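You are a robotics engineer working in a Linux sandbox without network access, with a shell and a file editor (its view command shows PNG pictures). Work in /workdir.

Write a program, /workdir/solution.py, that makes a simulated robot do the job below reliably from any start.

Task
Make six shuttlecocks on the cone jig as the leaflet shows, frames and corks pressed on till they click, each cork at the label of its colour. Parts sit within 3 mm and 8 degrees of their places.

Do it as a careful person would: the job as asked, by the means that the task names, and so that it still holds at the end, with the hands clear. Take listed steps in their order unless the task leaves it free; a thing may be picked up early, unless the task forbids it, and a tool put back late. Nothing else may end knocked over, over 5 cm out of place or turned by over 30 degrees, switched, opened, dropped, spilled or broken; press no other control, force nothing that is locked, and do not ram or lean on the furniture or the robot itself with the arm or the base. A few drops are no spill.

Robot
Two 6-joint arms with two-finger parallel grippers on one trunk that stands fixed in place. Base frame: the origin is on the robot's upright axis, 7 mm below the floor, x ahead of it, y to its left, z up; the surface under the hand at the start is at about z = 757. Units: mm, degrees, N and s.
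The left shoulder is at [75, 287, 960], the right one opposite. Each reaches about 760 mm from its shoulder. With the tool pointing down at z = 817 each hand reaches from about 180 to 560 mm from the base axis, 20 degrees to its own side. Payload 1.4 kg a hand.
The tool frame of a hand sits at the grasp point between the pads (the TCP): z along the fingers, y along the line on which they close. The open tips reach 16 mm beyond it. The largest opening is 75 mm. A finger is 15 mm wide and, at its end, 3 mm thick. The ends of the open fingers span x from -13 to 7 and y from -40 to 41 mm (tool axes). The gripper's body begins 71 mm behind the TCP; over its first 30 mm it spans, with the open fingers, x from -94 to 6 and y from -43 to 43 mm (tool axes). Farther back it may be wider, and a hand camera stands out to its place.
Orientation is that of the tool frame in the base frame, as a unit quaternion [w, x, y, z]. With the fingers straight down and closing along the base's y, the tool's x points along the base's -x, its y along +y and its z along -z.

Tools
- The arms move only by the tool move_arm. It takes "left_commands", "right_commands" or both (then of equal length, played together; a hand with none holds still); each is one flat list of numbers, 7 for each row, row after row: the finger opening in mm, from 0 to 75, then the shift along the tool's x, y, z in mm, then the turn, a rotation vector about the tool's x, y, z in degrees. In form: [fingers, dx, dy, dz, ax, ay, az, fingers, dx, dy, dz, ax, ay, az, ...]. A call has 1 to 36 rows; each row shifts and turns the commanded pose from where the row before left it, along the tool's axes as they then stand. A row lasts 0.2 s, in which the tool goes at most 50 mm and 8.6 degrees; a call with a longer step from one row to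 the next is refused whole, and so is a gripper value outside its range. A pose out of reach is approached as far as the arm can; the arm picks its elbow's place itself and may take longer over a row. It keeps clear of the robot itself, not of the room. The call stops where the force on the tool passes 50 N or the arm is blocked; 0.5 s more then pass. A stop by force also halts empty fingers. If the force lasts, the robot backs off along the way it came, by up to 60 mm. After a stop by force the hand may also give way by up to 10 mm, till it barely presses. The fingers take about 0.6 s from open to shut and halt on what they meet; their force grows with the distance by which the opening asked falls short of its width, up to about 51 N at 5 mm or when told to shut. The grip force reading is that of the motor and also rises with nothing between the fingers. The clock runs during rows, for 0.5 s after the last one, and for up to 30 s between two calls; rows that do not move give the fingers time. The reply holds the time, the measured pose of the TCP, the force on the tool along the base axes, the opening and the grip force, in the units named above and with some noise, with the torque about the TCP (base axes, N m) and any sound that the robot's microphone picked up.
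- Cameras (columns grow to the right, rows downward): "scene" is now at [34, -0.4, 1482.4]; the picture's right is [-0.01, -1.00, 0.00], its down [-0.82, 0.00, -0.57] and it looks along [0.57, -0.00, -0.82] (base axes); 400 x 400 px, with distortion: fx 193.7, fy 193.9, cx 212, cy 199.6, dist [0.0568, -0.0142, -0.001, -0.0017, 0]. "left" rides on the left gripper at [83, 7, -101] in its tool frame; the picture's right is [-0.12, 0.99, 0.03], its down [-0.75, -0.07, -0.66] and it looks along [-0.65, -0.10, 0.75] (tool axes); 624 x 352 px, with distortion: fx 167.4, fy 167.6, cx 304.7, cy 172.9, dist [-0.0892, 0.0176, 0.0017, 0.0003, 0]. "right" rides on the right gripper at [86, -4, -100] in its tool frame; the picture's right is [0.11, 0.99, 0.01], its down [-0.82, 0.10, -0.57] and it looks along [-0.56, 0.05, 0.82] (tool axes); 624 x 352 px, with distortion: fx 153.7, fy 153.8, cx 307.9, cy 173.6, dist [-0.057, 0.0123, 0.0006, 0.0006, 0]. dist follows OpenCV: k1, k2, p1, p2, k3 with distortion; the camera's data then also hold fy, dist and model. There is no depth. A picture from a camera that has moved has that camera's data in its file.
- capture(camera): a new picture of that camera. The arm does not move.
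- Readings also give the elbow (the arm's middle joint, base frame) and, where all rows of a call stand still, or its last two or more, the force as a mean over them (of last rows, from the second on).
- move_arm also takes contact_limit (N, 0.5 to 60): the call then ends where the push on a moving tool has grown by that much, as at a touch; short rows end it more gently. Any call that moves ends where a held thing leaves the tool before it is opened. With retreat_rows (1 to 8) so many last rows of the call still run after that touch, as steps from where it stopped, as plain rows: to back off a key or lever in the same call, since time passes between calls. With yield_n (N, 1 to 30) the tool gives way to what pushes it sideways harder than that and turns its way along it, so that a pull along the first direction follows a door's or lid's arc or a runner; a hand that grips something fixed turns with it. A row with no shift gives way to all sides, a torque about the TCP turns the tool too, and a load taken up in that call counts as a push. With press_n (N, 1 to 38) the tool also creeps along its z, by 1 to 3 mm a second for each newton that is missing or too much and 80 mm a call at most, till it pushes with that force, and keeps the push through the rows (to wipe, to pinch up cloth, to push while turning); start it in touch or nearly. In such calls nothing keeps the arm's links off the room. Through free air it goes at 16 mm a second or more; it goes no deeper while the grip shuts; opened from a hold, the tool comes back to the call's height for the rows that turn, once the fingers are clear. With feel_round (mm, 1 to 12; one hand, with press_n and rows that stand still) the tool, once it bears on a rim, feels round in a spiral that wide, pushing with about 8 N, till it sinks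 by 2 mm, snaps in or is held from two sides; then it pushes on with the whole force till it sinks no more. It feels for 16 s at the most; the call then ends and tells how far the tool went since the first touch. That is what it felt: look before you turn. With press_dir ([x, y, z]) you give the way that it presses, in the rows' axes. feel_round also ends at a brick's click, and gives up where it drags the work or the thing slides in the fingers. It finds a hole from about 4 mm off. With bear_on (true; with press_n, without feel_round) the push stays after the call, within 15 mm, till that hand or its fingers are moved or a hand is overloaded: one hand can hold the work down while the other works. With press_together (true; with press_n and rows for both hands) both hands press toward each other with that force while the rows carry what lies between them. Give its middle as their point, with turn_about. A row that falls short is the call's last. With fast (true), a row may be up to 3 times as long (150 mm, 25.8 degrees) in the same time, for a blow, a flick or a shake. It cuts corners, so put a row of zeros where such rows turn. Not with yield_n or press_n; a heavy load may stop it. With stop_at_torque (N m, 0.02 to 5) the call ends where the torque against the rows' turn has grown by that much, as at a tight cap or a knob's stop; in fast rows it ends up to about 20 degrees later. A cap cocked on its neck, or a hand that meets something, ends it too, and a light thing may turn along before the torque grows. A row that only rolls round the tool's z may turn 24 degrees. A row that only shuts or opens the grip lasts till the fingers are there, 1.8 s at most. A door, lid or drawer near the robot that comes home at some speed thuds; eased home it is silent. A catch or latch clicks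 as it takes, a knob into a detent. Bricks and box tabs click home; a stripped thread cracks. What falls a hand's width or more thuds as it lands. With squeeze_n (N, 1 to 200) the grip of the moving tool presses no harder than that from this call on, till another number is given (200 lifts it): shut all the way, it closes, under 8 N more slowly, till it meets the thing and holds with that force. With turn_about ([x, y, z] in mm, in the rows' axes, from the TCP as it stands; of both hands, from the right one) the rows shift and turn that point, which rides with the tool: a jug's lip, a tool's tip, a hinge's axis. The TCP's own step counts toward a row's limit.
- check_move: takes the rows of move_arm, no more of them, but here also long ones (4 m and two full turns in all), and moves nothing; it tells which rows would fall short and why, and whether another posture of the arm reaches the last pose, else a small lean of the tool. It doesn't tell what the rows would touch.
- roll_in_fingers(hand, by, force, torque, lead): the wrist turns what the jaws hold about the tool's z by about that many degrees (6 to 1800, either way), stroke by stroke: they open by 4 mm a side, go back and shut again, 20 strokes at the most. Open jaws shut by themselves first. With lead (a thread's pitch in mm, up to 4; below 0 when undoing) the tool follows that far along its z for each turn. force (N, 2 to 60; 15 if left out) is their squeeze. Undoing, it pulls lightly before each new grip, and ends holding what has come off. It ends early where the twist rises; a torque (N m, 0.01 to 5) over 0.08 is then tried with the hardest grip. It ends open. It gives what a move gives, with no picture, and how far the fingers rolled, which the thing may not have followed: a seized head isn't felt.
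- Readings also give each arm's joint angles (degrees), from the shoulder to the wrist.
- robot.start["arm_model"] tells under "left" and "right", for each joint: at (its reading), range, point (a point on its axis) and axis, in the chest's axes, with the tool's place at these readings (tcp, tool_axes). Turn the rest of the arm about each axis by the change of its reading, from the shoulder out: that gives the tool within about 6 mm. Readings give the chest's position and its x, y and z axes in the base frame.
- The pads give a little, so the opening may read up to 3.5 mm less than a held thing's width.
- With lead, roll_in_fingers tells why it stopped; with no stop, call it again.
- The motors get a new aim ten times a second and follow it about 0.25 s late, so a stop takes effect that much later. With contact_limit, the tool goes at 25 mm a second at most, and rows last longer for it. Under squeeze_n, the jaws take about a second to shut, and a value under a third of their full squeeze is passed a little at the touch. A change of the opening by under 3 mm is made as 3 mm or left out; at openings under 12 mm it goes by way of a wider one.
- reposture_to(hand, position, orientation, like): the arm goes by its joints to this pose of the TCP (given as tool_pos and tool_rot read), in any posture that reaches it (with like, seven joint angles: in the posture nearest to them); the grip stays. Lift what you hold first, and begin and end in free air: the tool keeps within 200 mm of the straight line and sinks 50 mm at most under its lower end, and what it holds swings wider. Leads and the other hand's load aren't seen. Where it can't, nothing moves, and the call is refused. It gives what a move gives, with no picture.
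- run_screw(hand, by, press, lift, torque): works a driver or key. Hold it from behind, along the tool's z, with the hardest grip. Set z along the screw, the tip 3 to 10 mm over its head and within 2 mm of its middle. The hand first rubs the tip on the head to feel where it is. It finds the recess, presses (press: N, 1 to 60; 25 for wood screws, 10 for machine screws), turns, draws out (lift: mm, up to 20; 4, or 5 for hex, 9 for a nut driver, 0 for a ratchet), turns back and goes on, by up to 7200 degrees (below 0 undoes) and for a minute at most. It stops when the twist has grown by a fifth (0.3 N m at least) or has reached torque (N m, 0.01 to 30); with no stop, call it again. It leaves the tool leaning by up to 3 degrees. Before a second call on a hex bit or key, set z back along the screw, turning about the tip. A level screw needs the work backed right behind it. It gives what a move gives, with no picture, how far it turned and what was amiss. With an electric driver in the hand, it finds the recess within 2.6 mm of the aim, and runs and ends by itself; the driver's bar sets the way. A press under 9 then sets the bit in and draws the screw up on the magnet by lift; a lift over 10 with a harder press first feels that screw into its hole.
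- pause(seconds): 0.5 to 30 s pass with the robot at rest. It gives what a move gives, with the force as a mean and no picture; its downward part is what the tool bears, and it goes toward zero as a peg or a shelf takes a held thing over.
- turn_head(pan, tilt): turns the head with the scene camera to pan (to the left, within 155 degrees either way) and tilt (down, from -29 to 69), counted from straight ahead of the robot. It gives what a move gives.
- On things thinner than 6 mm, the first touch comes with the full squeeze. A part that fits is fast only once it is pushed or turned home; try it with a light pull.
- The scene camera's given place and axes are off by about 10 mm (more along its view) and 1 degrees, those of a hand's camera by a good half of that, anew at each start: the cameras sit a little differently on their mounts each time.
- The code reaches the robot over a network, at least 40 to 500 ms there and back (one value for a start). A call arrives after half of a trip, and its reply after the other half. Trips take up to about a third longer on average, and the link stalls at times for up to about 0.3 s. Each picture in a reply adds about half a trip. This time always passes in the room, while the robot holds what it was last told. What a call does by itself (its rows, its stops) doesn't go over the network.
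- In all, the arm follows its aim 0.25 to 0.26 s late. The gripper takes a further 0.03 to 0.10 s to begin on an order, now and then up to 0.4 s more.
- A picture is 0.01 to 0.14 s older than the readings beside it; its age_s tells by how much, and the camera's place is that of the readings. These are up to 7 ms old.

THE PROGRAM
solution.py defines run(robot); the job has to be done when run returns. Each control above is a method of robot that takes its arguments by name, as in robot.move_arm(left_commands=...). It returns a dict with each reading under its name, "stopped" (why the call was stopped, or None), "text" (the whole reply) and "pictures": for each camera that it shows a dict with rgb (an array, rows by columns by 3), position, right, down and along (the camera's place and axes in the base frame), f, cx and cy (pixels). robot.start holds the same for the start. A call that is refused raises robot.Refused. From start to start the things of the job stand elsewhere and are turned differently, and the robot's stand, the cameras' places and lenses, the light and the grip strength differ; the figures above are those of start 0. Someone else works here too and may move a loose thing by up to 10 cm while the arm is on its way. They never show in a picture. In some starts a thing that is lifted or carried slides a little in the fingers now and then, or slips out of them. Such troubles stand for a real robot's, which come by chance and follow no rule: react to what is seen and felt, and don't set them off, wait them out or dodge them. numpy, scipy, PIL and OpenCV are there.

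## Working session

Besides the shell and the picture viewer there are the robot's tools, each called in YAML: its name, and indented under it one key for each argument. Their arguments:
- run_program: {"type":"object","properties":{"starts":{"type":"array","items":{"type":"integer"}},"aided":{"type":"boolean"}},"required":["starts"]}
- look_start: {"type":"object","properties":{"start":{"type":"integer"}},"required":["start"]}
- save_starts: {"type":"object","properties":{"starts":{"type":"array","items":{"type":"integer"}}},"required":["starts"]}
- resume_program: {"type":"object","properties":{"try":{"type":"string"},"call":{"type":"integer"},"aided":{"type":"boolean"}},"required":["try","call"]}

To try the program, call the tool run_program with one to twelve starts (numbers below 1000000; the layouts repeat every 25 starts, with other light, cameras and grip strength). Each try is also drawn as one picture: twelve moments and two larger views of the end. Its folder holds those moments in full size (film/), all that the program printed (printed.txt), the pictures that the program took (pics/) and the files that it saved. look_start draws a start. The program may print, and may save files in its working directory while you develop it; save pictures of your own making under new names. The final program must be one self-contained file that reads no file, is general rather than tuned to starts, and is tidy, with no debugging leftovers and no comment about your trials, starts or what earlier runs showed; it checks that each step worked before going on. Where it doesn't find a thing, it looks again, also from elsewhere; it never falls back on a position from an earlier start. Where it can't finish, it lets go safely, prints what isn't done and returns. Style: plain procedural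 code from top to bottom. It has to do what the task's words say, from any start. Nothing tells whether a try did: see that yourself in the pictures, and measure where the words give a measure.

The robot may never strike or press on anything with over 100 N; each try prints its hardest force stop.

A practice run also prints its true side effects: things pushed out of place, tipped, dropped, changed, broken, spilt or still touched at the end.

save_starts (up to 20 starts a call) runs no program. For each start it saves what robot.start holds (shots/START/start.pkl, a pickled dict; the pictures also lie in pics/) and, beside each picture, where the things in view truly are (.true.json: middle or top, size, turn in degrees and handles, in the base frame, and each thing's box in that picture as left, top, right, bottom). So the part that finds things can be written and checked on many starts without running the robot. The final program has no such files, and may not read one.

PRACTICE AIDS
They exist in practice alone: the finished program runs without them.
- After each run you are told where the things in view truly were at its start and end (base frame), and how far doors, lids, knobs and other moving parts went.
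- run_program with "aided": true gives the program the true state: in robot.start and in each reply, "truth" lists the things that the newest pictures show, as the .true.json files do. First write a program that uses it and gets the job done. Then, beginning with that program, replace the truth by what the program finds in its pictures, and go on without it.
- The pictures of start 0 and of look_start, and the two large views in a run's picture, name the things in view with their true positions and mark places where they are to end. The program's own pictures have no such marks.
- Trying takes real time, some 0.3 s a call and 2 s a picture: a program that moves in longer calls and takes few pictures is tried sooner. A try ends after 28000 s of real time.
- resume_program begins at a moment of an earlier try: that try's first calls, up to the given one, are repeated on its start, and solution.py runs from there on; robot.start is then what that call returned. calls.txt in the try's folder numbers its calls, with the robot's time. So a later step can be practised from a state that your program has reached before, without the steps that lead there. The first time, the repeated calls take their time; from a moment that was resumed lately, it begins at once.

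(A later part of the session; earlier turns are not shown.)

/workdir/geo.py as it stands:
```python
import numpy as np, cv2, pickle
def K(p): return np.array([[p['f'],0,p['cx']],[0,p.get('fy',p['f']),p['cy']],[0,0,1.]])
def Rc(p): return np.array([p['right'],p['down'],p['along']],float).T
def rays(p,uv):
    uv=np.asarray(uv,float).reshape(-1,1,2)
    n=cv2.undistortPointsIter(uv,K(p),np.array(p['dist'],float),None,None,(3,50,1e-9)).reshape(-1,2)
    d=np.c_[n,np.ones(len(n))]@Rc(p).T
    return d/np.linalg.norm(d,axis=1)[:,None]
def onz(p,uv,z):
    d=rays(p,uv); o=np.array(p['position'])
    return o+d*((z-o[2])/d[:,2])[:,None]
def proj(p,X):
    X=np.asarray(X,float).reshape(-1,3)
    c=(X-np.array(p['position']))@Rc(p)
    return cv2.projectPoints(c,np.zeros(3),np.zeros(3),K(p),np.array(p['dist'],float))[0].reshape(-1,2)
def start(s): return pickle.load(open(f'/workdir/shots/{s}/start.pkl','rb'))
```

run_program:
  starts: [0,1,2,3,4,5,6,7]
  aided: true

```text
start 0: the program ran to its end; ended at 46 s after 35 calls; force stops 0; side effects: none; picture: runs/006_start0/film.png
truly, at the start (base frame, mm): feather crown middle [332.0, -172.0, 777.0], turned 72.0 degrees; feather crown middle [730.0, 280.0, 777.0], turned 27.0 degrees; feather crown middle [388.0, 275.0, 777.0], turned 166.0 degrees; feather crown middle [337.0, -264.0, 777.0], turned -21.0 degrees; feather crown middle [598.0, 70.0, 777.0], turned 123.0 degrees; feather crown middle [528.0, 377.0, 777.0], turned 80.0 degrees; nylon frame middle [524.0, 220.0, 777.0], turned 136.0 degrees; green-striped cork middle [415.0, -333.0, 768.0], turned -113.0 degrees; nylon frame middle [248.0, -191.0, 777.0], turned 53.0 degrees; green-striped cork middle [466.0, -246.0, 768.0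], turned -54.0 degrees; nylon frame middle [324.0, -89.0, 777.0], turned 7.0 degrees; blue-striped cork middle [346.0, -336.0, 768.0], turned 29.0 degrees; nylon frame middle [294.0, 161.0, 777.0], turned 49.0 degrees; blue-striped cork middle [571.0, -222.0, 768.0], turned 80.0 degrees; nylon frame middle [602.0, -60.0, 777.0], turned 76.0 degrees; red-striped cork middle [552.0, -459.0, 768.0], turned 119.0 degrees
truly, at the end (base frame, mm): feather crown middle [332.0, -172.0, 777.0], turned 72.0 degrees; feather crown middle [730.0, 280.0, 777.0], turned 27.0 degrees; feather crown middle [388.0, 275.0, 777.0], turned 166.0 degrees; feather crown middle [337.0, -264.0, 777.0], turned -21.0 degrees; feather crown middle [598.0, 70.0, 777.0], turned 123.0 degrees; feather crown middle [528.0, 377.0, 777.0], turned 80.0 degrees; nylon frame middle [524.0, 220.0, 777.0], turned 136.0 degrees; green-striped cork middle [415.0, -333.0, 768.0], turned -113.0 degrees; nylon frame middle [248.0, -191.0, 777.0], turned 53.0 degrees; green-striped cork middle [466.0, -246.0, 768.0], turned -54.0 degrees; nylon frame middle [324.0, -89.0, 777.0], turned 7.0 degrees; blue-striped cork middle [346.0, -336.0, 768.0], turned 29.0 degrees; nylon frame middle [294.0, 161.0, 777.0], turned 49.0 degrees; blue-striped cork middle [571.0, -222.0, 768.0], turned 80.0 degrees; nylon frame middle [602.0, -60.0, 777.0], turned 76.0 degrees; red-striped cork middle [552.0, -459.0, 768.0], turned 119.0 degrees

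start 1: the program ran to its end; ended at 46 s after 35 calls; force stops 0; side effects: none; picture: runs/006_start1/film.png
truly, at the start (base frame, mm): feather crown middle [300.0, 345.0, 779.0], turned 119.0 degrees; feather crown middle [477.0, 264.0, 779.0], turned 166.0 degrees; feather crown middle [292.0, 19.0, 779.0], turned 93.0 degrees; feather crown middle [310.0, 159.0, 779.0], turned -140.0 degrees; feather crown middle [642.0, 282.0, 779.0], turned 90.0 degrees; feather crown middle [363.0, -150.0, 779.0], turned -139.0 degrees; nylon frame middle [302.0, -74.0, 779.0], turned 78.0 degrees; green-striped cork middle [475.0, -333.0, 770.0], turned -84.0 degrees; nylon frame middle [304.0, -193.0, 779.0], turned -144.0 degrees; green-striped cork middle [318.0, -309.0, 770.0], turned 26.0 degrees; nylon frame middle [360.0, -249.0, 779.0], turned 80.0 degrees; blue-striped cork middle [413.0, -369.0, 770.0], turned -174.0 degrees; nylon frame middle [594.0, 376.0, 779.0], turned 82.0 degrees; blue-striped cork middle [354.0, -456.0, 770.0], turned -18.0 degrees; nylon frame middle [438.0, -144.0, 779.0], turned 6.0 degrees; red-striped cork middle [540.0, -399.0, 770.0], turned -39.0 degrees
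truly, at the end (base frame, mm): feather crown middle [300.0, 345.0, 779.0], turned 119.0 degrees; feather crown middle [477.0, 264.0, 779.0], turned 166.0 degrees; feather crown middle [292.0, 19.0, 779.0], turned 93.0 degrees; feather crown middle [310.0, 159.0, 779.0], turned -140.0 degrees; feather crown middle [642.0, 282.0, 779.0], turned 90.0 degrees; feather crown middle [363.0, -150.0, 779.0], turned -139.0 degrees; nylon frame middle [302.0, -74.0, 779.0], turned 78.0 degrees; green-striped cork middle [475.0, -333.0, 770.0], turned -84.0 degrees; nylon frame middle [304.0, -193.0, 779.0], turned -144.0 degrees; green-striped cork middle [318.0, -309.0, 770.0], turned 26.0 degrees; nylon frame middle [267.0, -263.0, 779.0], turned 79.0 degrees; blue-striped cork middle [413.0, -369.0, 770.0], turned -174.0 degrees; nylon frame middle [594.0, 376.0, 779.0], turned 82.0 degrees; blue-striped cork middle [354.0, -456.0, 770.0], turned -18.0 degrees; nylon frame middle [438.0, -144.0, 779.0], turned 6.0 degrees; red-striped cork middle [540.0, -399.0, 770.0], turned -39.0 degrees

start 2: the program ran to its end; ended at 36 s after 35 calls; force stops 0; side effects: none; picture: runs/006_start2/film.png
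truly, at the start (base frame, mm): feather crown middle [445.0, -274.0, 770.0], turned -156.0 degrees; feather crown middle [311.0, 379.0, 770.0], turned -154.0 degrees; feather crown middle [341.0, 180.0, 770.0], turned -154.0 degrees; feather crown middle [468.0, -194.0, 770.0], turned -53.0 degrees; feather crown middle [321.0, 262.0, 770.0], turned 44.0 degrees; feather crown middle [615.0, 395.0, 770.0], turned 119.0 degrees; nylon frame middle [352.0, -186.0, 770.0], turned 24.0 degrees; green-striped cork middle [581.0, -438.0, 761.0], turned -76.0 degrees; nylon frame middle [310.0, -273.0, 770.0], turned -142.0 degrees; green-striped cork middle [315.0, -442.0, 761.0], turned 119.0 degrees; nylon frame middle [491.0, 314.0, 770.0], turned 23.0 degrees; blue-striped cork middle [358.0, -396.0, 761.0], turned 64.0 degrees; nylon frame middle [352.0, 40.0, 770.0], turned -66.0 degrees; blue-striped cork middle [609.0, -318.0, 761.0], turned -101.0 degrees; nylon frame middle [624.0, -164.0, 770.0], turned -118.0 degrees; red-striped cork middle [549.0, -377.0, 761.0], turned 144.0 degrees
truly, at the end (base frame, mm): feather crown middle [445.0, -274.0, 770.0], turned -156.0 degrees; feather crown middle [311.0, 379.0, 770.0], turned -154.0 degrees; feather crown middle [341.0, 180.0, 770.0], turned -154.0 degrees; feather crown middle [468.0, -194.0, 770.0], turned -53.0 degrees; feather crown middle [321.0, 262.0, 770.0], turned 44.0 degrees; feather crown middle [615.0, 395.0, 770.0], turned 119.0 degrees; nylon frame middle [352.0, -186.0, 770.0], turned 24.0 degrees; green-striped cork middle [581.0, -438.0, 761.0], turned -76.0 degrees; nylon frame middle [310.0, -273.0, 770.0], turned -142.0 degrees; green-striped cork middle [315.0, -442.0, 761.0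], turned 119.0 degrees; nylon frame middle [491.0, 314.0, 770.0], turned 23.0 degrees; blue-striped cork middle [358.0, -396.0, 761.0], turned 64.0 degrees; nylon frame middle [352.0, 40.0, 770.0], turned -66.0 degrees; blue-striped cork middle [609.0, -318.0, 761.0], turned -101.0 degrees; nylon frame middle [624.0, -164.0, 770.0], turned -118.0 degrees; red-striped cork middle [549.0, -377.0, 761.0], turned 144.0 degrees

start 3: the program ran to its end; ended at 41 s after 35 calls; force stops 0; side effects: none; picture: runs/006_start3/film.png
truly, at the start (base frame, mm): feather crown middle [294.0, 140.0, 772.0], turned -115.0 degrees; feather crown middle [426.0, 286.0, 772.0], turned -79.0 degrees; feather crown middle [271.0, -124.0, 772.0], turned 162.0 degrees; feather crown middle [525.0, -184.0, 772.0], turned -84.0 degrees; feather crown middle [523.0, 257.0, 772.0], turned -169.0 degrees; feather crown middle [701.0, 335.0, 772.0], turned 60.0 degrees; nylon frame middle [336.0, -167.0, 772.0], turned -148.0 degrees; green-striped cork middle [622.0, -235.0, 764.0], turned -89.0 degrees; nylon frame middle [345.0, -271.0, 772.0], turned -161.0 degrees; green-striped cork middle [375.0, -370.0, 764.0], turned 25.0 degrees; nylon frame middle [302.0, 259.0, 772.0], turned -115.0 degrees; blue-striped cork middle [359.0, -320.0, 764.0], turned -135.0 degrees; nylon frame middle [448.0, -307.0, 772.0], turned -74.0 degrees; blue-striped cork middle [268.0, -373.0, 764.0], turned 47.0 degrees; nylon frame middle [445.0, -156.0, 772.0], turned -2.0 degrees; red-striped cork middle [514.0, -438.0, 764.0], turned -115.0 degrees
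truly, at the end (base frame, mm): feather crown middle [294.0, 140.0, 772.0], turned -115.0 degrees; feather crown middle [426.0, 286.0, 772.0], turned -79.0 degrees; feather crown middle [271.0, -124.0, 772.0], turned 162.0 degrees; feather crown middle [525.0, -184.0, 772.0], turned -84.0 degrees; feather crown middle [523.0, 257.0, 772.0], turned -169.0 degrees; feather crown middle [701.0, 335.0, 772.0], turned 60.0 degrees; nylon frame middle [336.0, -167.0, 772.0], turned -148.0 degrees; green-striped cork middle [622.0, -235.0, 764.0], turned -89.0 degrees; nylon frame middle [345.0, -271.0, 772.0], turned -161.0 degrees; green-striped cork middle [375.0, -370.0, 764.0], turned 25.0 degrees; nylon frame middle [302.0, 259.0, 772.0], turned -115.0 degrees; blue-striped cork middle [359.0, -320.0, 764.0], turned -135.0 degrees; nylon frame middle [448.0, -307.0, 772.0], turned -74.0 degrees; blue-striped cork middle [268.0, -373.0, 764.0], turned 47.0 degrees; nylon frame middle [445.0, -156.0, 772.0], turned -2.0 degrees; red-striped cork middle [514.0, -438.0, 764.0], turned -115.0 degrees

start 4: the program ran to its end; ended at 42 s after 35 calls; force stops 0; side effects: none; picture: runs/006_start4/film.png
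truly, at the start (base frame, mm): feather crown middle [342.0, 232.0, 769.0], turned -137.0 degrees; feather crown middle [434.0, 405.0, 769.0], turned 128.0 degrees; feather crown middle [623.0, -128.0, 769.0], turned -147.0 degrees; feather crown middle [529.0, -233.0, 769.0], turned 124.0 degrees; feather crown middle [500.0, 261.0, 769.0], turned 160.0 degrees; feather crown middle [641.0, 205.0, 769.0], turned 84.0 degrees; nylon frame middle [322.0, -76.0, 769.0], turned -96.0 degrees; green-striped cork middle [417.0, -258.0, 761.0], turned -12.0 degrees; nylon frame middle [303.0, -152.0, 769.0], turned -116.0 degrees; green-striped cork middle [357.0, -312.0, 761.0], turned 9.0 degrees; nylon frame middle [398.0, -93.0, 769.0], turned 178.0 degrees; blue-striped cork middle [593.0, -252.0, 761.0], turned -17.0 degrees; nylon frame middle [448.0, -111.0, 769.0], turned -39.0 degrees; blue-striped cork middle [698.0, -297.0, 761.0], turned -3.0 degrees; nylon frame middle [316.0, 44.0, 769.0], turned -56.0 degrees; red-striped cork middle [528.0, -315.0, 761.0], turned -171.0 degrees
truly, at the end (base frame, mm): feather crown middle [342.0, 232.0, 769.0], turned -137.0 degrees; feather crown middle [434.0, 405.0, 769.0], turned 128.0 degrees; feather crown middle [623.0, -128.0, 769.0], turned -147.0 degrees; feather crown middle [529.0, -233.0, 769.0], turned 124.0 degrees; feather crown middle [500.0, 261.0, 769.0], turned 160.0 degrees; feather crown middle [641.0, 205.0, 769.0], turned 84.0 degrees; nylon frame middle [322.0, -76.0, 769.0], turned -96.0 degrees; green-striped cork middle [417.0, -258.0, 761.0], turned -12.0 degrees; nylon frame middle [303.0, -152.0, 769.0], turned -116.0 degrees; green-striped cork middle [357.0, -312.0, 761.0], turned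 9.0 degrees; nylon frame middle [398.0, -93.0, 769.0], turned 178.0 degrees; blue-striped cork middle [593.0, -252.0, 761.0], turned -17.0 degrees; nylon frame middle [448.0, -111.0, 769.0], turned -39.0 degrees; blue-striped cork middle [698.0, -297.0, 761.0], turned -3.0 degrees; nylon frame middle [316.0, 44.0, 769.0], turned -56.0 degrees; red-striped cork middle [528.0, -315.0, 761.0], turned -171.0 degrees

start 5: the program ran to its end; ended at 41 s after 35 calls; force stops 0; side effects: none; picture: runs/006_start5/film.png
truly, at the start (base frame, mm): feather crown middle [367.0, -40.0, 760.0], turned 16.0 degrees; feather crown middle [417.0, 110.0, 760.0], turned -27.0 degrees; feather crown middle [592.0, 178.0, 760.0], turned -2.0 degrees; feather crown middle [508.0, -177.0, 760.0], turned 94.0 degrees; feather crown middle [550.0, 278.0, 760.0], turned 84.0 degrees; feather crown middle [760.0, 312.0, 760.0], turned 137.0 degrees; nylon frame middle [497.0, 337.0, 760.0], turned 165.0 degrees; green-striped cork middle [478.0, -323.0, 752.0], turned -140.0 degrees; nylon frame middle [397.0, -342.0, 760.0], turned 10.0 degrees; green-striped cork middle [360.0, -280.0, 752.0], turned 12.0 degrees; nylon frame middle [433.0, -141.0, 760.0], turned -20.0 degrees; blue-striped cork middle [426.0, -420.0, 752.0], turned -13.0 degrees; nylon frame middle [407.0, -268.0, 760.0], turned -102.0 degrees; blue-striped cork middle [672.0, -420.0, 752.0], turned 64.0 degrees; nylon frame middle [593.0, -227.0, 760.0], turned -34.0 degrees; red-striped cork middle [480.0, -474.0, 752.0], turned -112.0 degrees
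truly, at the end (base frame, mm): feather crown middle [367.0, -40.0, 760.0], turned 16.0 degrees; feather crown middle [417.0, 110.0, 760.0], turned -27.0 degrees; feather crown middle [592.0, 178.0, 760.0], turned -2.0 degrees; feather crown middle [508.0, -177.0, 760.0], turned 94.0 degrees; feather crown middle [550.0, 278.0, 760.0], turned 84.0 degrees; feather crown middle [760.0, 312.0, 760.0], turned 137.0 degrees; nylon frame middle [497.0, 337.0, 760.0], turned 165.0 degrees; green-striped cork middle [478.0, -323.0, 752.0], turned -140.0 degrees; nylon frame middle [397.0, -342.0, 760.0], turned 10.0 degrees; green-striped cork middle [360.0, -280.0, 752.0], turned 12.0 degrees; nylon frame middle [433.0, -141.0, 760.0], turned -20.0 degrees; blue-striped cork middle [426.0, -420.0, 752.0], turned -13.0 degrees; nylon frame middle [407.0, -268.0, 760.0], turned -102.0 degrees; blue-striped cork middle [672.0, -420.0, 752.0], turned 64.0 degrees; nylon frame middle [593.0, -227.0, 760.0], turned -34.0 degrees; red-striped cork middle [480.0, -474.0, 752.0], turned -112.0 degrees

start 6: the program ran to its end; ended at 44 s after 35 calls; force stops 0; side effects: none; picture: runs/006_start6/film.png
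truly, at the start (base frame, mm): feather crown middle [344.0, -230.0, 764.0], turned -80.0 degrees; feather crown middle [331.0, 277.0, 764.0], turned -169.0 degrees; feather crown middle [408.0, 245.0, 764.0], turned -140.0 degrees; feather crown middle [442.0, 347.0, 764.0], turned 11.0 degrees; feather crown middle [516.0, 305.0, 764.0], turned -144.0 degrees; feather crown middle [471.0, -198.0, 764.0], turned -158.0 degrees; nylon frame middle [275.0, -27.0, 765.0], turned 143.0 degrees; green-striped cork middle [498.0, -313.0, 756.0], turned -125.0 degrees; nylon frame middle [303.0, -133.0, 765.0], turned -94.0 degrees; green-striped cork middle [335.0, -368.0, 756.0], turned 103.0 degrees; nylon frame middle [403.0, -144.0, 765.0], turned -67.0 degrees; blue-striped cork middle [422.0, -317.0, 756.0], turned 162.0 degrees; nylon frame middle [326.0, 103.0, 765.0], turned 160.0 degrees; blue-striped cork middle [634.0, -322.0, 756.0], turned 151.0 degrees; nylon frame middle [553.0, -151.0, 765.0], turned -148.0 degrees; red-striped cork middle [499.0, -491.0, 756.0], turned 43.0 degrees
truly, at the end (base frame, mm): feather crown middle [344.0, -230.0, 764.0], turned -80.0 degrees; feather crown middle [331.0, 277.0, 764.0], turned -169.0 degrees; feather crown middle [408.0, 245.0, 764.0], turned -140.0 degrees; feather crown middle [442.0, 347.0, 764.0], turned 11.0 degrees; feather crown middle [516.0, 305.0, 764.0], turned -144.0 degrees; feather crown middle [471.0, -198.0, 764.0], turned -158.0 degrees; nylon frame middle [275.0, -27.0, 765.0], turned 143.0 degrees; green-striped cork middle [498.0, -313.0, 756.0], turned -125.0 degrees; nylon frame middle [303.0, -133.0, 765.0], turned -94.0 degrees; green-striped cork middle [335.0, -368.0, 756.0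], turned 103.0 degrees; nylon frame middle [403.0, -144.0, 765.0], turned -67.0 degrees; blue-striped cork middle [422.0, -317.0, 756.0], turned 162.0 degrees; nylon frame middle [326.0, 103.0, 765.0], turned 160.0 degrees; blue-striped cork middle [634.0, -322.0, 756.0], turned 151.0 degrees; nylon frame middle [553.0, -151.0, 765.0], turned -148.0 degrees; red-striped cork middle [499.0, -491.0, 756.0], turned 43.0 degrees

start 7: the program ran to its end; ended at 52 s after 35 calls; force stops 0; side effects: none; picture: runs/006_start7/film.png
truly, at the start (base frame, mm): feather crown middle [327.0, 18.0, 766.0], turned 135.0 degrees; feather crown middle [321.0, 347.0, 766.0], turned 77.0 degrees; feather crown middle [428.0, 268.0, 766.0], turned -28.0 degrees; feather crown middle [419.0, -197.0, 766.0], turned -16.0 degrees; feather crown middle [624.0, 238.0, 766.0], turned -16.0 degrees; feather crown middle [720.0, 374.0, 766.0], turned -126.0 degrees; nylon frame middle [361.0, -95.0, 766.0], turned -6.0 degrees; green-striped cork middle [298.0, -349.0, 758.0], turned 13.0 degrees; nylon frame middle [311.0, -170.0, 766.0], turned -126.0 degrees; green-striped cork middle [484.0, -401.0, 758.0], turned -143.0 degrees; nylon frame middle [466.0, -149.0, 766.0], turned -4.0 degrees; blue-striped cork middle [402.0, -319.0, 758.0], turned 136.0 degrees; nylon frame middle [537.0, 306.0, 766.0], turned 166.0 degrees; blue-striped cork middle [509.0, -279.0, 758.0], turned -127.0 degrees; nylon frame middle [558.0, -132.0, 766.0], turned -18.0 degrees; red-striped cork middle [352.0, -417.0, 758.0], turned 17.0 degrees
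truly, at the end (base frame, mm): feather crown middle [327.0, 18.0, 766.0], turned 135.0 degrees; feather crown middle [321.0, 347.0, 766.0], turned 77.0 degrees; feather crown middle [428.0, 268.0, 766.0], turned -28.0 degrees; feather crown middle [419.0, -197.0, 766.0], turned -16.0 degrees; feather crown middle [624.0, 238.0, 766.0], turned -16.0 degrees; feather crown middle [720.0, 374.0, 766.0], turned -126.0 degrees; nylon frame middle [361.0, -95.0, 766.0], turned -6.0 degrees; green-striped cork middle [298.0, -349.0, 758.0], turned 13.0 degrees; nylon frame middle [311.0, -170.0, 766.0], turned -126.0 degrees; green-striped cork middle [484.0, -401.0, 758.0], turned -143.0 degrees; nylon frame middle [466.0, -149.0, 766.0], turned -4.0 degrees; blue-striped cork middle [402.0, -319.0, 758.0], turned 136.0 degrees; nylon frame middle [537.0, 306.0, 766.0], turned 166.0 degrees; blue-striped cork middle [509.0, -279.0, 758.0], turned -127.0 degrees; nylon frame middle [558.0, -132.0, 766.0], turned -18.0 degrees; red-striped cork middle [352.0, -417.0, 758.0], turned 17.0 degrees
```

```bash
cd /workdir; ls runs
```

```text
002_start1
004_start1
005_start1
006_start0
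006_start1
006_start2
006_start3
006_start4
006_start5
006_start6
006_start7
```

```bash
cd /workdir; cat >> geo.py <<'E'
import glob
def log(run,s): return pickle.load(open(glob.glob(f'/workdir/runs/{run}_start{s}/log.pkl')[0],'rb'))
def shots(run,s): return [(i,d,c,p) for i,d in enumerate(log(run,s)) if i>0 for c,p in d['pictures'].items()]
def save(rgb,name='a',sc=1):
    cv2.imwrite(f'/workdir/v/{name}.png',cv2.resize(np.ascontiguousarray(rgb[...,::-1]) if rgb.ndim==3 else rgb,None,fx=sc,fy=sc,interpolation=cv2.INTER_CUBIC))
def grid(ims,cols):
    ims=list(ims)
    while len(ims)%cols: ims.append(ims[0]*0)
    return np.vstack([np.hstack(ims[i:i+cols]) for i in range(0,len(ims),cols)])
E
python3 -c "
from geo import *
save(grid([[p for i,d,c,p in shots('006',s) if d['tag']=='scene'][0]['rgb'][120:280,70:350] for s in range(8)],2),sc=3)
"
```

```text
(no output)
```

View /workdir/v/a.png

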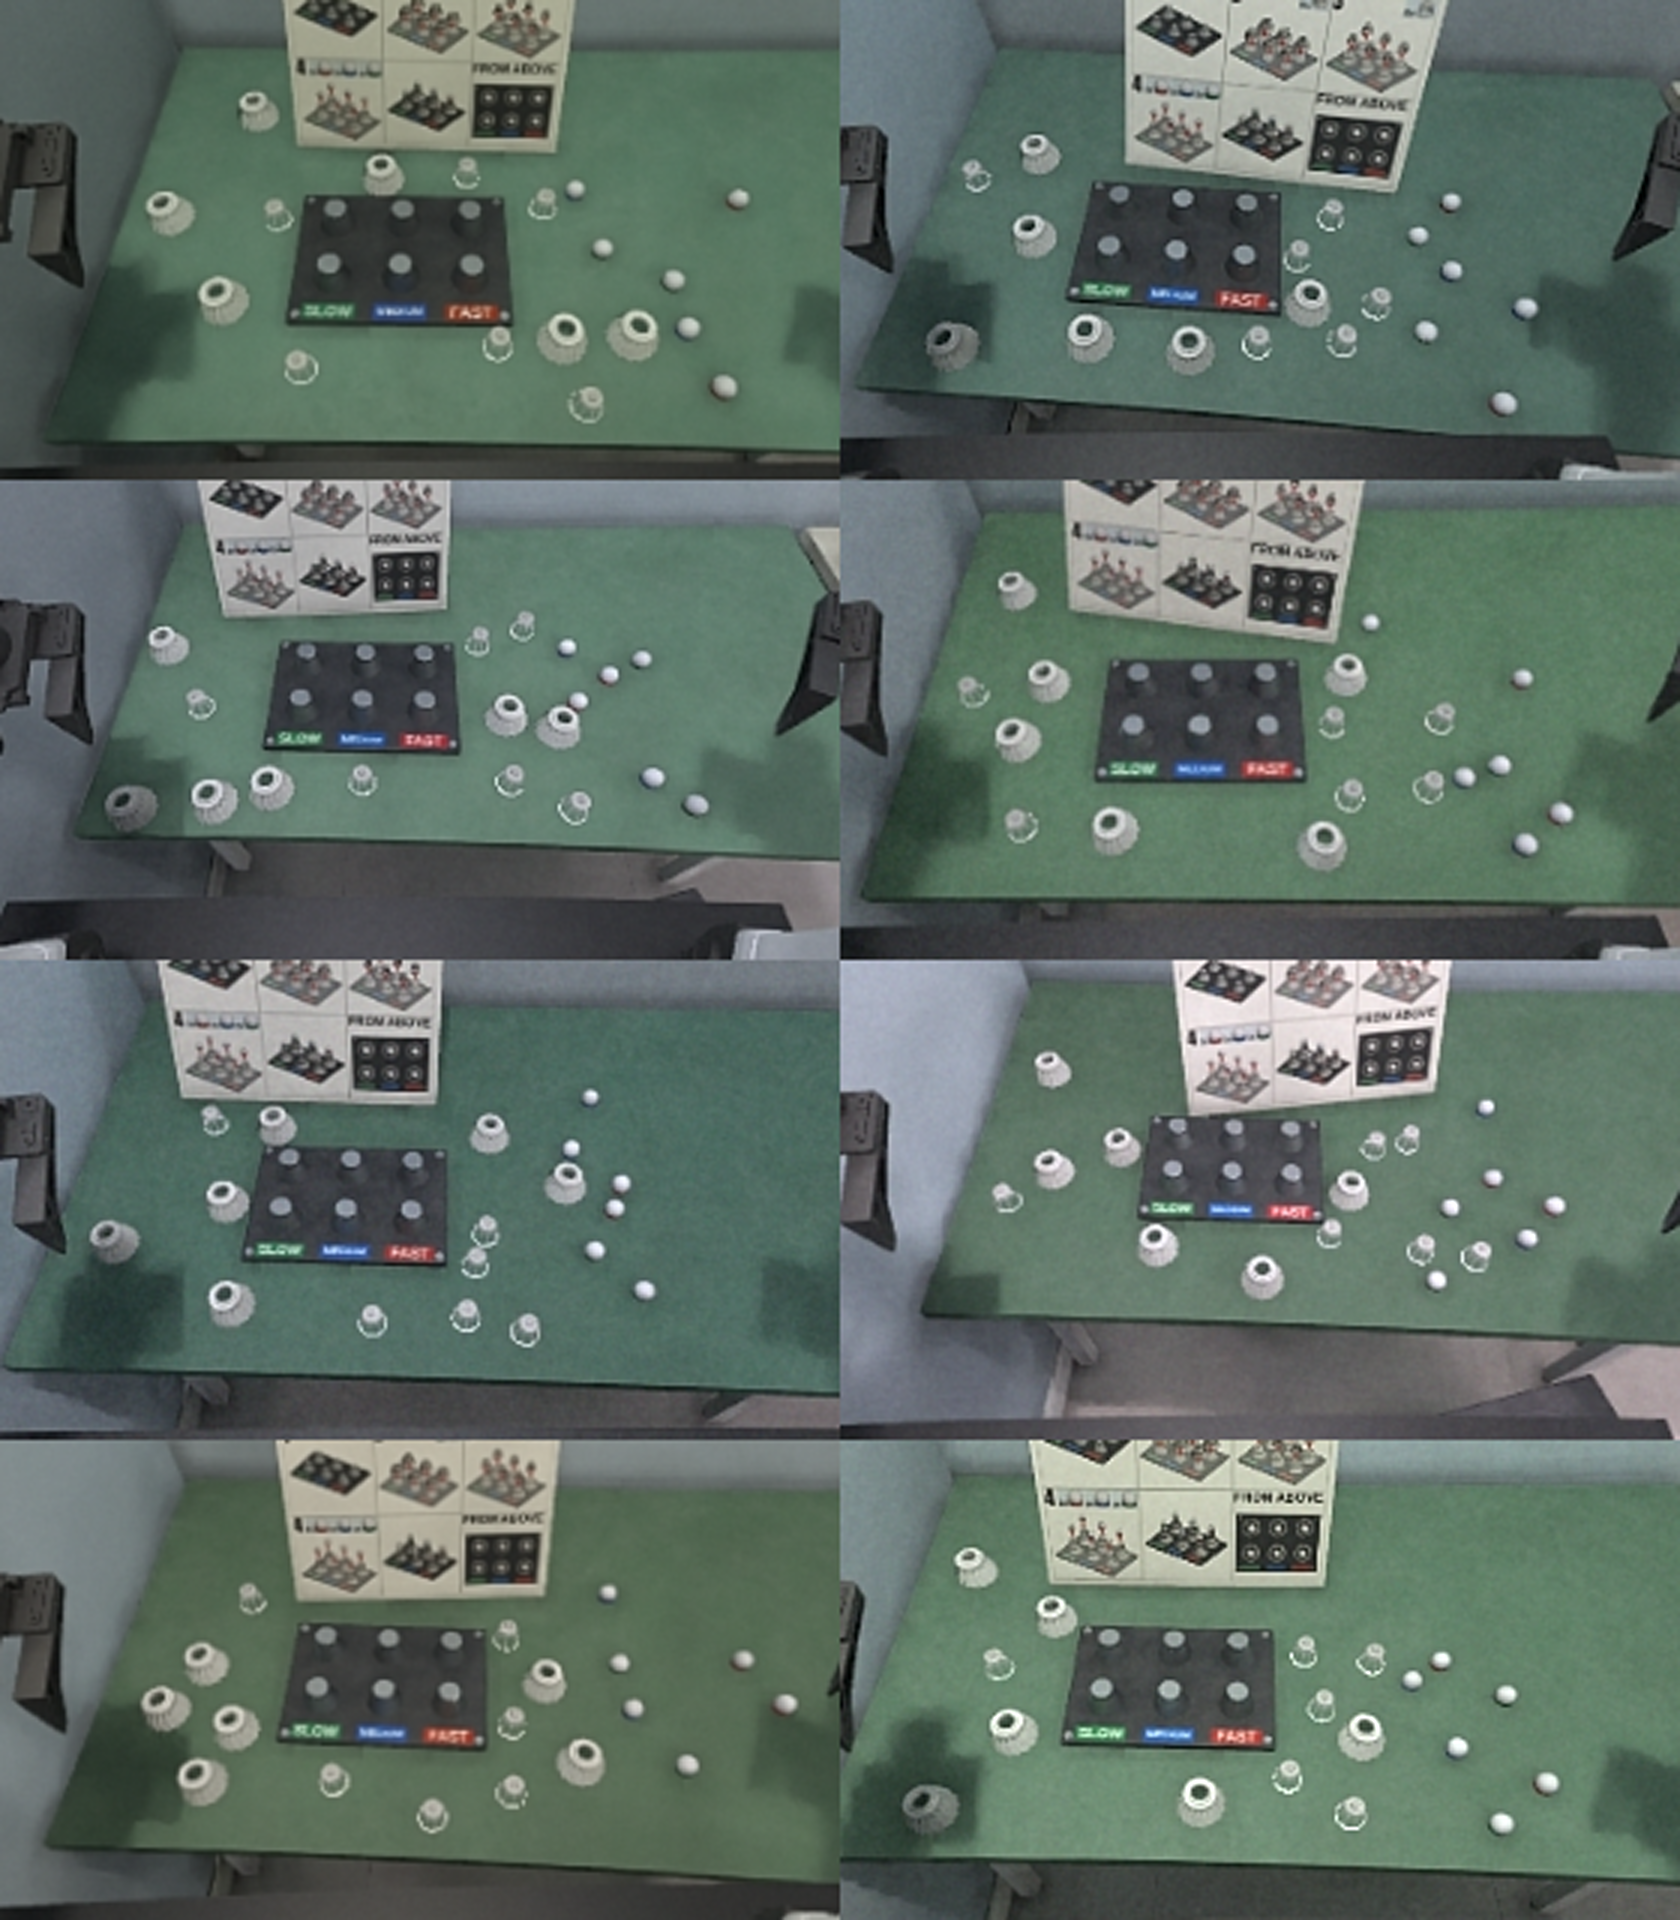

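```bash
cd /workdir; cat > vis.py <<'E'
import numpy as np, cv2
from scipy.spatial.transform import Rotation as Rot

def rot(v):
    return cv2.Rodrigues(np.asarray(v, float))[0]

def make_lens(p):
    K = np.array([[p['f'], 0, p['cx']], [0, p.get('fy', p['f']), p['cy']], [0, 0, 1.]])
    dist = np.array(p.get('dist', np.zeros(5)), float)
    rows, cols = p['rgb'].shape[:2]
    uv = np.stack(np.meshgrid(np.arange(cols), np.arange(rows)), -1).reshape(-1, 1, 2).astype(float)
    n = cv2.undistortPointsIter(uv, K, dist, None, None, (3, 60, 1e-9)).reshape(rows, cols, 2)
    rays = np.dstack([n, np.ones((rows, cols))])
    rays /= np.linalg.norm(rays, axis=2, keepdims=True)
    return {'K': K, 'dist': dist, 'rays': rays.astype(np.float32), 'size': (cols, rows), 'blur': 0.7, 'f': p['f']}

def pixel(lens, X):
    X = np.asarray(X, float)
    z = np.maximum(X[..., 2], 0.3 * np.hypot(X[..., 0], X[..., 1]) + 1e-6)
    x, y = X[..., 0] / z, X[..., 1] / z
    k1, k2, p1, p2, k3 = lens['dist']
    r2 = np.minimum(x * x + y * y, 7.)
    g = 1 + r2 * (k1 + r2 * (k2 + r2 * k3))
    K = lens['K']
    return np.stack([K[0, 0] * (x * g + 2 * p1 * x * y + p2 * (r2 + 2 * x * x)) + K[0, 2],
                     K[1, 1] * (y * g + p1 * (r2 + 2 * y * y) + 2 * p2 * x * y) + K[1, 2]], -1)

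# layer: kind, r0, h0, r1, h1, bore, side grey, top grey
SHAPES = {
 'crown': dict(ref=37., layers=[['skirt', 31., 2., 22., 29., 0, .6, .6], ['drum', 22., 29., 22., 36.5, 0, .7, 1.], ['drum', 17., 36.5, 17., 40., 0, .8, 1.], ['well', 12.5, 33., 12.5, 40., 0, .5, 0.]]),
 'frame': dict(ref=20., layers=[['ring', 19.7, 0., 19.7, 2.5, 18., 1.1, 1.1], ['haze', 19., 2.5, 11.5, 34., 0, .25, .25], ['drum', 12., 34., 12., 36., 0, .7, .8], ['drum', 5.5, 36., 5.5, 40.5, 0, .65, .8]]),
 'cork': dict(ref=12., layers=[['drum', 13., 0., 13., 5.5, 0, -.15, .6], ['dome', 13., 5.5, 13., 10., 0, .9, .9]]),
 'cone': dict(ref=35., layers=[['skirt', 27., 0., 16., 30., 0, .15, .15], ['drum', 16., 30., 16., 35., 0, .1, .7]]),
}

def soft(g):
    gy, gx = np.gradient(g)
    return np.clip(.5 - g / np.maximum(np.hypot(gx, gy), 1e-6), 0, 1)

def render(shape, rays, centre, axes, scale):
    """centre: reference point in camera frame, axes: object axes in camera frame"""
    c = (-(centre @ axes) / scale + [0, 0, shape['ref']]).astype(np.float32)
    d = rays @ axes.astype(np.float32)
    dz = np.minimum(d[..., 2], np.float32(-.02))
    mx, my = d[..., 0] / dz, d[..., 1] / dz
    px, py = c[0] - mx * c[2], c[1] - my * c[2]
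    m2 = mx * mx + my * my + np.float32(1e-9)
    nearest = -(px * mx + py * my) / m2
    miss = (px * my - py * mx) / np.sqrt(m2)
    e = c[:2] / (np.hypot(c[0], c[1]) + np.float32(1e-6))
    def disc(r, h): return soft(np.hypot(px + mx * h, py + my * h) - r)
    def coords(r, h):
        x, y = (px + mx * h) / r, (py + my * h) / r
        return [np.clip(x * e[1] - y * e[0], -1, 1), np.clip(x * e[0] + y * e[1], -1.5, 1.5)]
    faces = []
    for kind, r0, h0, r1, h1, bore, gs, gt in shape['layers']:
        k = (r1 - r0) / (h1 - h0)
        h = np.clip(nearest + k * np.abs(miss) / np.sqrt(m2 * np.maximum(m2 - k * k, 1e-12)), h0, h1)
        cover = disc(r0 + k * (h - h0), h)
        u, v = coords((r0 + r1) / 2, (h0 + h1) / 2)
        if kind == 'well':
            cover = disc(r1, h1)
            through = np.minimum(cover, disc(r0, h0))
            new = [[cover - through, gs, [u]], [through, gt, [v]]]
        elif kind == 'ring':
            cover = np.maximum(cover - np.minimum(disc(bore, h0), disc(bore, h1)), 0)
            new = [[cover, gs, [u, v]]]
        elif kind == 'haze':
            new = [[cover * (1 - faces[0][0]), gs, [u * u]]]
            cover = cover * 0
        elif kind == 'dome':
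            o = c - np.float32([0, 0, h1])
            off = o - d * (d @ o)[..., None]
            dist = np.linalg.norm(off, axis=2)
            cover = np.maximum(cover, soft(dist - r1))
            up = np.cross(o / np.linalg.norm(o), np.float32([e[1], -e[0], 0]))
            v = off @ up / r1
            new = [[cover, gs, [u, v, np.sqrt(np.maximum(1.05 - (dist / r1) ** 2, 0.05))]]]
        elif kind == 'skirt':
            new = [[cover, gs, [u, v, u * u]]]
        else:
            top = np.minimum(disc(r1, h1), cover)
            new = [[cover - top, gs, [u]], [top, gt, coords(r1, h1)]]
        for f in faces: f[0] = f[0] * (1 - cover)
        faces += new
    return faces

def bases(faces):
    return np.dstack([w * s for w, _, shades in faces for s in [1] + shades]).astype(np.float32)

def template(faces):
    return sum(w * g for w, g, _ in faces).astype(np.float32)

def blur(a, s):
    return cv2.GaussianBlur(a, (0, 0), s, borderType=cv2.BORDER_REPLICATE)

def window(lens, shape, centre, axes, scale, pad):
    a = np.linspace(0, 2 * np.pi, 16, endpoint=False)
    rings = [(r, h) for l in shape['layers'] for r, h in ((l[1], l[2]), (l[3], l[4]))]
    if shape['layers'][-1][0] == 'dome': rings += [(rings[-1][0] * .7, rings[-1][1] + rings[-1][0])]
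    P = np.vstack([np.c_[r * np.cos(a), r * np.sin(a), a * 0 + h - shape['ref']] for r, h in rings])
    uv = pixel(lens, centre + scale * P @ axes.T)
    lo = np.floor(uv.min(0) - pad).astype(int); hi = np.ceil(uv.max(0) + pad + 1).astype(int)
    lo, hi = np.clip(lo, 0, lens['size']), np.clip(hi, 0, lens['size'])
    return slice(lo[1], hi[1]), slice(lo[0], hi[0])

def fit(lens, img, valid, shape, centre, axes, scale, iters=8, range_sd=.03, dbg=None, hp=2.5):
    win = window(lens, shape, centre, axes, scale, 5)
    rays = lens['rays'][win]
    if min(rays.shape[:2]) < 8: return None
    data = img[win]
    data = data - blur(data, hp)
    def band(a):
        a = blur(a, lens['blur'])
        return a - blur(a, hp)
    c = np.array(centre, float)
    dist = np.linalg.norm(c)
    w = c / dist
    e1 = np.cross([0, 1, 0], w); e1 /= np.linalg.norm(e1); e2 = np.cross(w, e1)
    step = np.array([e1 * dist / lens['f'] * .2, e2 * dist / lens['f'] * .2, w * dist * .01])
    total = np.zeros(3)
    weight = None
    for it in range(iters):
        faces = render(shape, rays, c, axes, scale)
        if weight is None:
            skip = 1 if shape['layers'][0][0] == 'skirt' else 0
            near = cv2.dilate((sum(f[0] for f in faces[skip:]) > .3).astype(np.uint8), cv2.getStructuringElement(cv2.MORPH_ELLIPSE, (7, 7))) > 0
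            use = near & valid[win]
            if use.sum() < 20: return None
            Y = data[use]
            weight = np.ones(len(Y))
        raw = bases(faces)
        B = band(raw)[use].astype(float)
        for _ in range(2):
            Bw = B * weight[:, None]
            inv = np.linalg.inv(Bw.T @ B + np.eye(B.shape[1]) * .02)
            coef = inv @ (Bw.T @ Y)
            res = Y - B @ coef
            e = np.zeros(use.shape, np.float32); e[use] = (res ** 2).sum(1)
            e = blur(e, 1.)[use]
            weight = 1 / (1 + e / (4 * np.median(e) + 1e-6))
        cf = coef.astype(np.float32)
        model = raw @ cf
        J = np.stack([band(bases(render(shape, rays, c + s, axes, scale)) @ cf - model)[use] for s in step], -1).astype(float)
        J -= np.einsum('nb,bck->nck', B, np.einsum('bn,nck->bck', inv @ Bw.T, J))
        H = np.einsum('n,nck,ncl->kl', weight, J, J)
        g = np.einsum('n,nck,nc->k', weight, J, res)
        var = (weight @ (res ** 2).sum(1)) / weight.sum()
        prior = np.array([1 / 225., 1 / 225., (.01 / range_sd) ** 2]) * var * 10
        dx = np.linalg.solve(H + np.diag(prior), g - prior * total)
        dx *= min(1, 5 / (np.abs(dx).max() + 1e-9))
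        total += dx
        c = c + dx @ step
        if np.abs(dx).max() < .1: break
    score = 1 - (res ** 2).sum() / (Y ** 2).sum()
    cov = step.T @ np.linalg.inv(H + np.eye(3) * 1e-9) @ step * var * 10
    if dbg is not None:
        dbg.update(win=win, data=data, model=band(model), use=use, cost=np.log(var))
    return dict(c=c, cov=cov, score=score, seen=use.sum() / near.sum(), coef=coef, it=it)
E
cat > t1.py <<'E'
from geo import *; from vis import *
import time
from scipy.optimize import least_squares
L=shots('005',1)
KIND={'feather crown':'crown','nylon frame':'frame'}
def things(d): return [(KIND.get(t['name'],'cork'),np.array(t['centre'][:2]+[t['foot_top_z'][0]])) for t in d['truth']]
def coarse(lens,p,T,s,R,o):
    img=p['rgb'][...,0].astype(np.float32); img=img-blur(img,4)
    maps=[]
    for k,X in T:
        sh=SHAPES[k]; c=(X+[0,0,sh['ref']*s]-o)@R
        uv=pixel(lens,c)
        if not(10<uv[0]<lens['size'][0]-10 and 10<uv[1]<lens['size'][1]-10): continue
        win=window(lens,sh,c,R.T,s,3)
        t=blur(template(render(sh,lens['rays'][win],c,R.T,s)),.8); t=t-blur(t,4)
        pad=cv2.copyMakeBorder(img,40,40,40,40,cv2.BORDER_CONSTANT)
        m=cv2.matchTemplate(pad[win[0].start:win[0].stop+80,win[1].start:win[1].stop+80],t,cv2.TM_CCOEFF_NORMED)
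        maps.append((k,X,c,uv,m))
    g=np.radians(np.arange(-9,9.1,.6)); RV=np.stack(np.meshgrid(g,g,g),-1).reshape(-1,3); M=Rot.from_rotvec(RV).as_matrix()
    tot=0
    for k,X,c,uv,m in maps:
        q=np.clip(np.round(pixel(lens,M@c)-uv+40).astype(int),0,80)
        tot=tot+cv2.dilate(np.maximum(m,0)**3,np.ones((7,7)))[q[:,1],q[:,0]]
    b=M[np.argmax(tot)]; out=[]
    for k,X,c,uv,m in maps:
        q=pixel(lens,b@c)-uv+40; yy,xx=np.mgrid[:81,:81]
        mm=m-((xx-q[0])**2+(yy-q[1])**2)/800; j=np.unravel_index(mm.argmax(),mm.shape)
        if m[j]>.45:
            u=uv+[j[1]-40,j[0]-40]; d=rays(dict(p,right=[1,0,0],down=[0,1,0],along=[0,0,1]),u)[0]
            out.append((k,X,d*np.linalg.norm(c),m[j]))
    return out
def pnp(obs,s,R,o,sd=.006):
    P=np.array([X+[0,0,SHAPES[k]['ref']*s] for k,X,c,_ in obs]); D=np.array([c/np.linalg.norm(c) for k,X,c,_ in obs])
    def f(x):
        c=(P-o-x[:3])@(R@rot(x[3:])); c/=np.linalg.norm(c,axis=1)[:,None]
        return np.r_[(c-D).ravel()/sd,x[:3]/30,x[3:]/.2]
    r=least_squares(f,np.zeros(6),loss='soft_l1');r=least_squares(f,r.x,loss='cauchy')
    return R@rot(r.x[3:]),o+r.x[:3],np.linalg.norm(r.fun[:-6].reshape(-1,3),axis=1)*sd
def solve(d,p,s,dbgs=None):
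    lens=make_lens(p); R=Rc(p); o=np.array(p['position']); T=things(d)
    for _ in range(2):
        obs=coarse(lens,p,T,s,R,o)
        if len(obs)<4: return None
        R,o,e=pnp(obs,s,R,o)
    img=p['rgb'].astype(np.float32); valid=np.ones(img.shape[:2],bool)
    obs=[ob for ob,ee in zip(obs,e) if ee<.02]
    for it in range(2):
        new=[]; D=[]
        for k,X,c,sc in obs:
            dbg={}
            c=(X+[0,0,SHAPES[k]['ref']*s]-o)@R
            f=fit(lens,img,valid,SHAPES[k],c,R.T,s,dbg=dbg)
            if f and f['score']>.6: new.append((k,X,f['c'],f['score'])); D.append(dbg)
        if len(new)<4: return None
        R,o,e=pnp(new,s,R,o,.002)
    if dbgs is not None: dbgs+=D
    return R,o,e,new,lens
if __name__=='__main__':
    D=[]
    for i,d,c,p in L:
        if d['tag'] in('frame','cork','crown'):
            t=time.time(); r=solve(d,p,1.04,D)
            if not r: print(i,'fail'); continue
            R,o,e,new,lens=r
            print(i,c,(o-p['position']).round(1),Rot.from_matrix(R@Rc(p).T).as_rotvec(degrees=True).round(2),len(e),(np.median(e)*160).round(2),np.round(np.median([n[3] for n in new]),2),round(time.time()-t,1))
    D=[d for d in D if d['data'].shape[0]>45][::2][:24]
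    save(grid([cv2.resize(np.clip(np.hstack([d['data'],d['model'],(d['data']-d['model'])*d['use'][...,None]])*2.5+128,0,255).astype(np.uint8),(450,150),interpolation=cv2.INTER_CUBIC) for d in D],4))
E
python3 t1.py
```

```text
15 left [  2.8  -3.4 -17.9] [-1.57 -2.6  -0.12] 12 0.16 0.84 0.6
17 left [  3.1  -3.3 -17.4] [-1.52 -2.53 -0.11] 9 0.11 0.79 0.5
19 left [  2.7  -4.1 -17.7] [-1.46 -2.52 -0.33] 10 0.11 0.79 0.7
21 left [ 9.4 -7.  -5.7] [-1.29 -2.5  -0.27] 8 0.1 0.73 0.7
24 right [ -7.5 -15.1  -6.5] [ 3.09 -2.98  2.72] 15 0.14 0.9 0.6
26 right [ -6.9 -14.8  -6.6] [ 2.97 -2.84  2.85] 13 0.17 0.85 0.7
28 right [ -7.4 -15.6  -6.7] [ 2.96 -2.81  2.92] 9 0.12 0.86 0.5
30 right [ -2.9 -14.9  -2.8] [ 0.48 -2.79  3.92] 5 0.11 0.74 0.4
32 right [ -5.9 -15.5  -3.9] [-0.13 -3.32  3.86] 7 0.08 0.7 0.6
34 right [ -5.1 -14.7  -3.5] [-0.45 -3.19  3.72] 7 0.29 0.79 0.6
```

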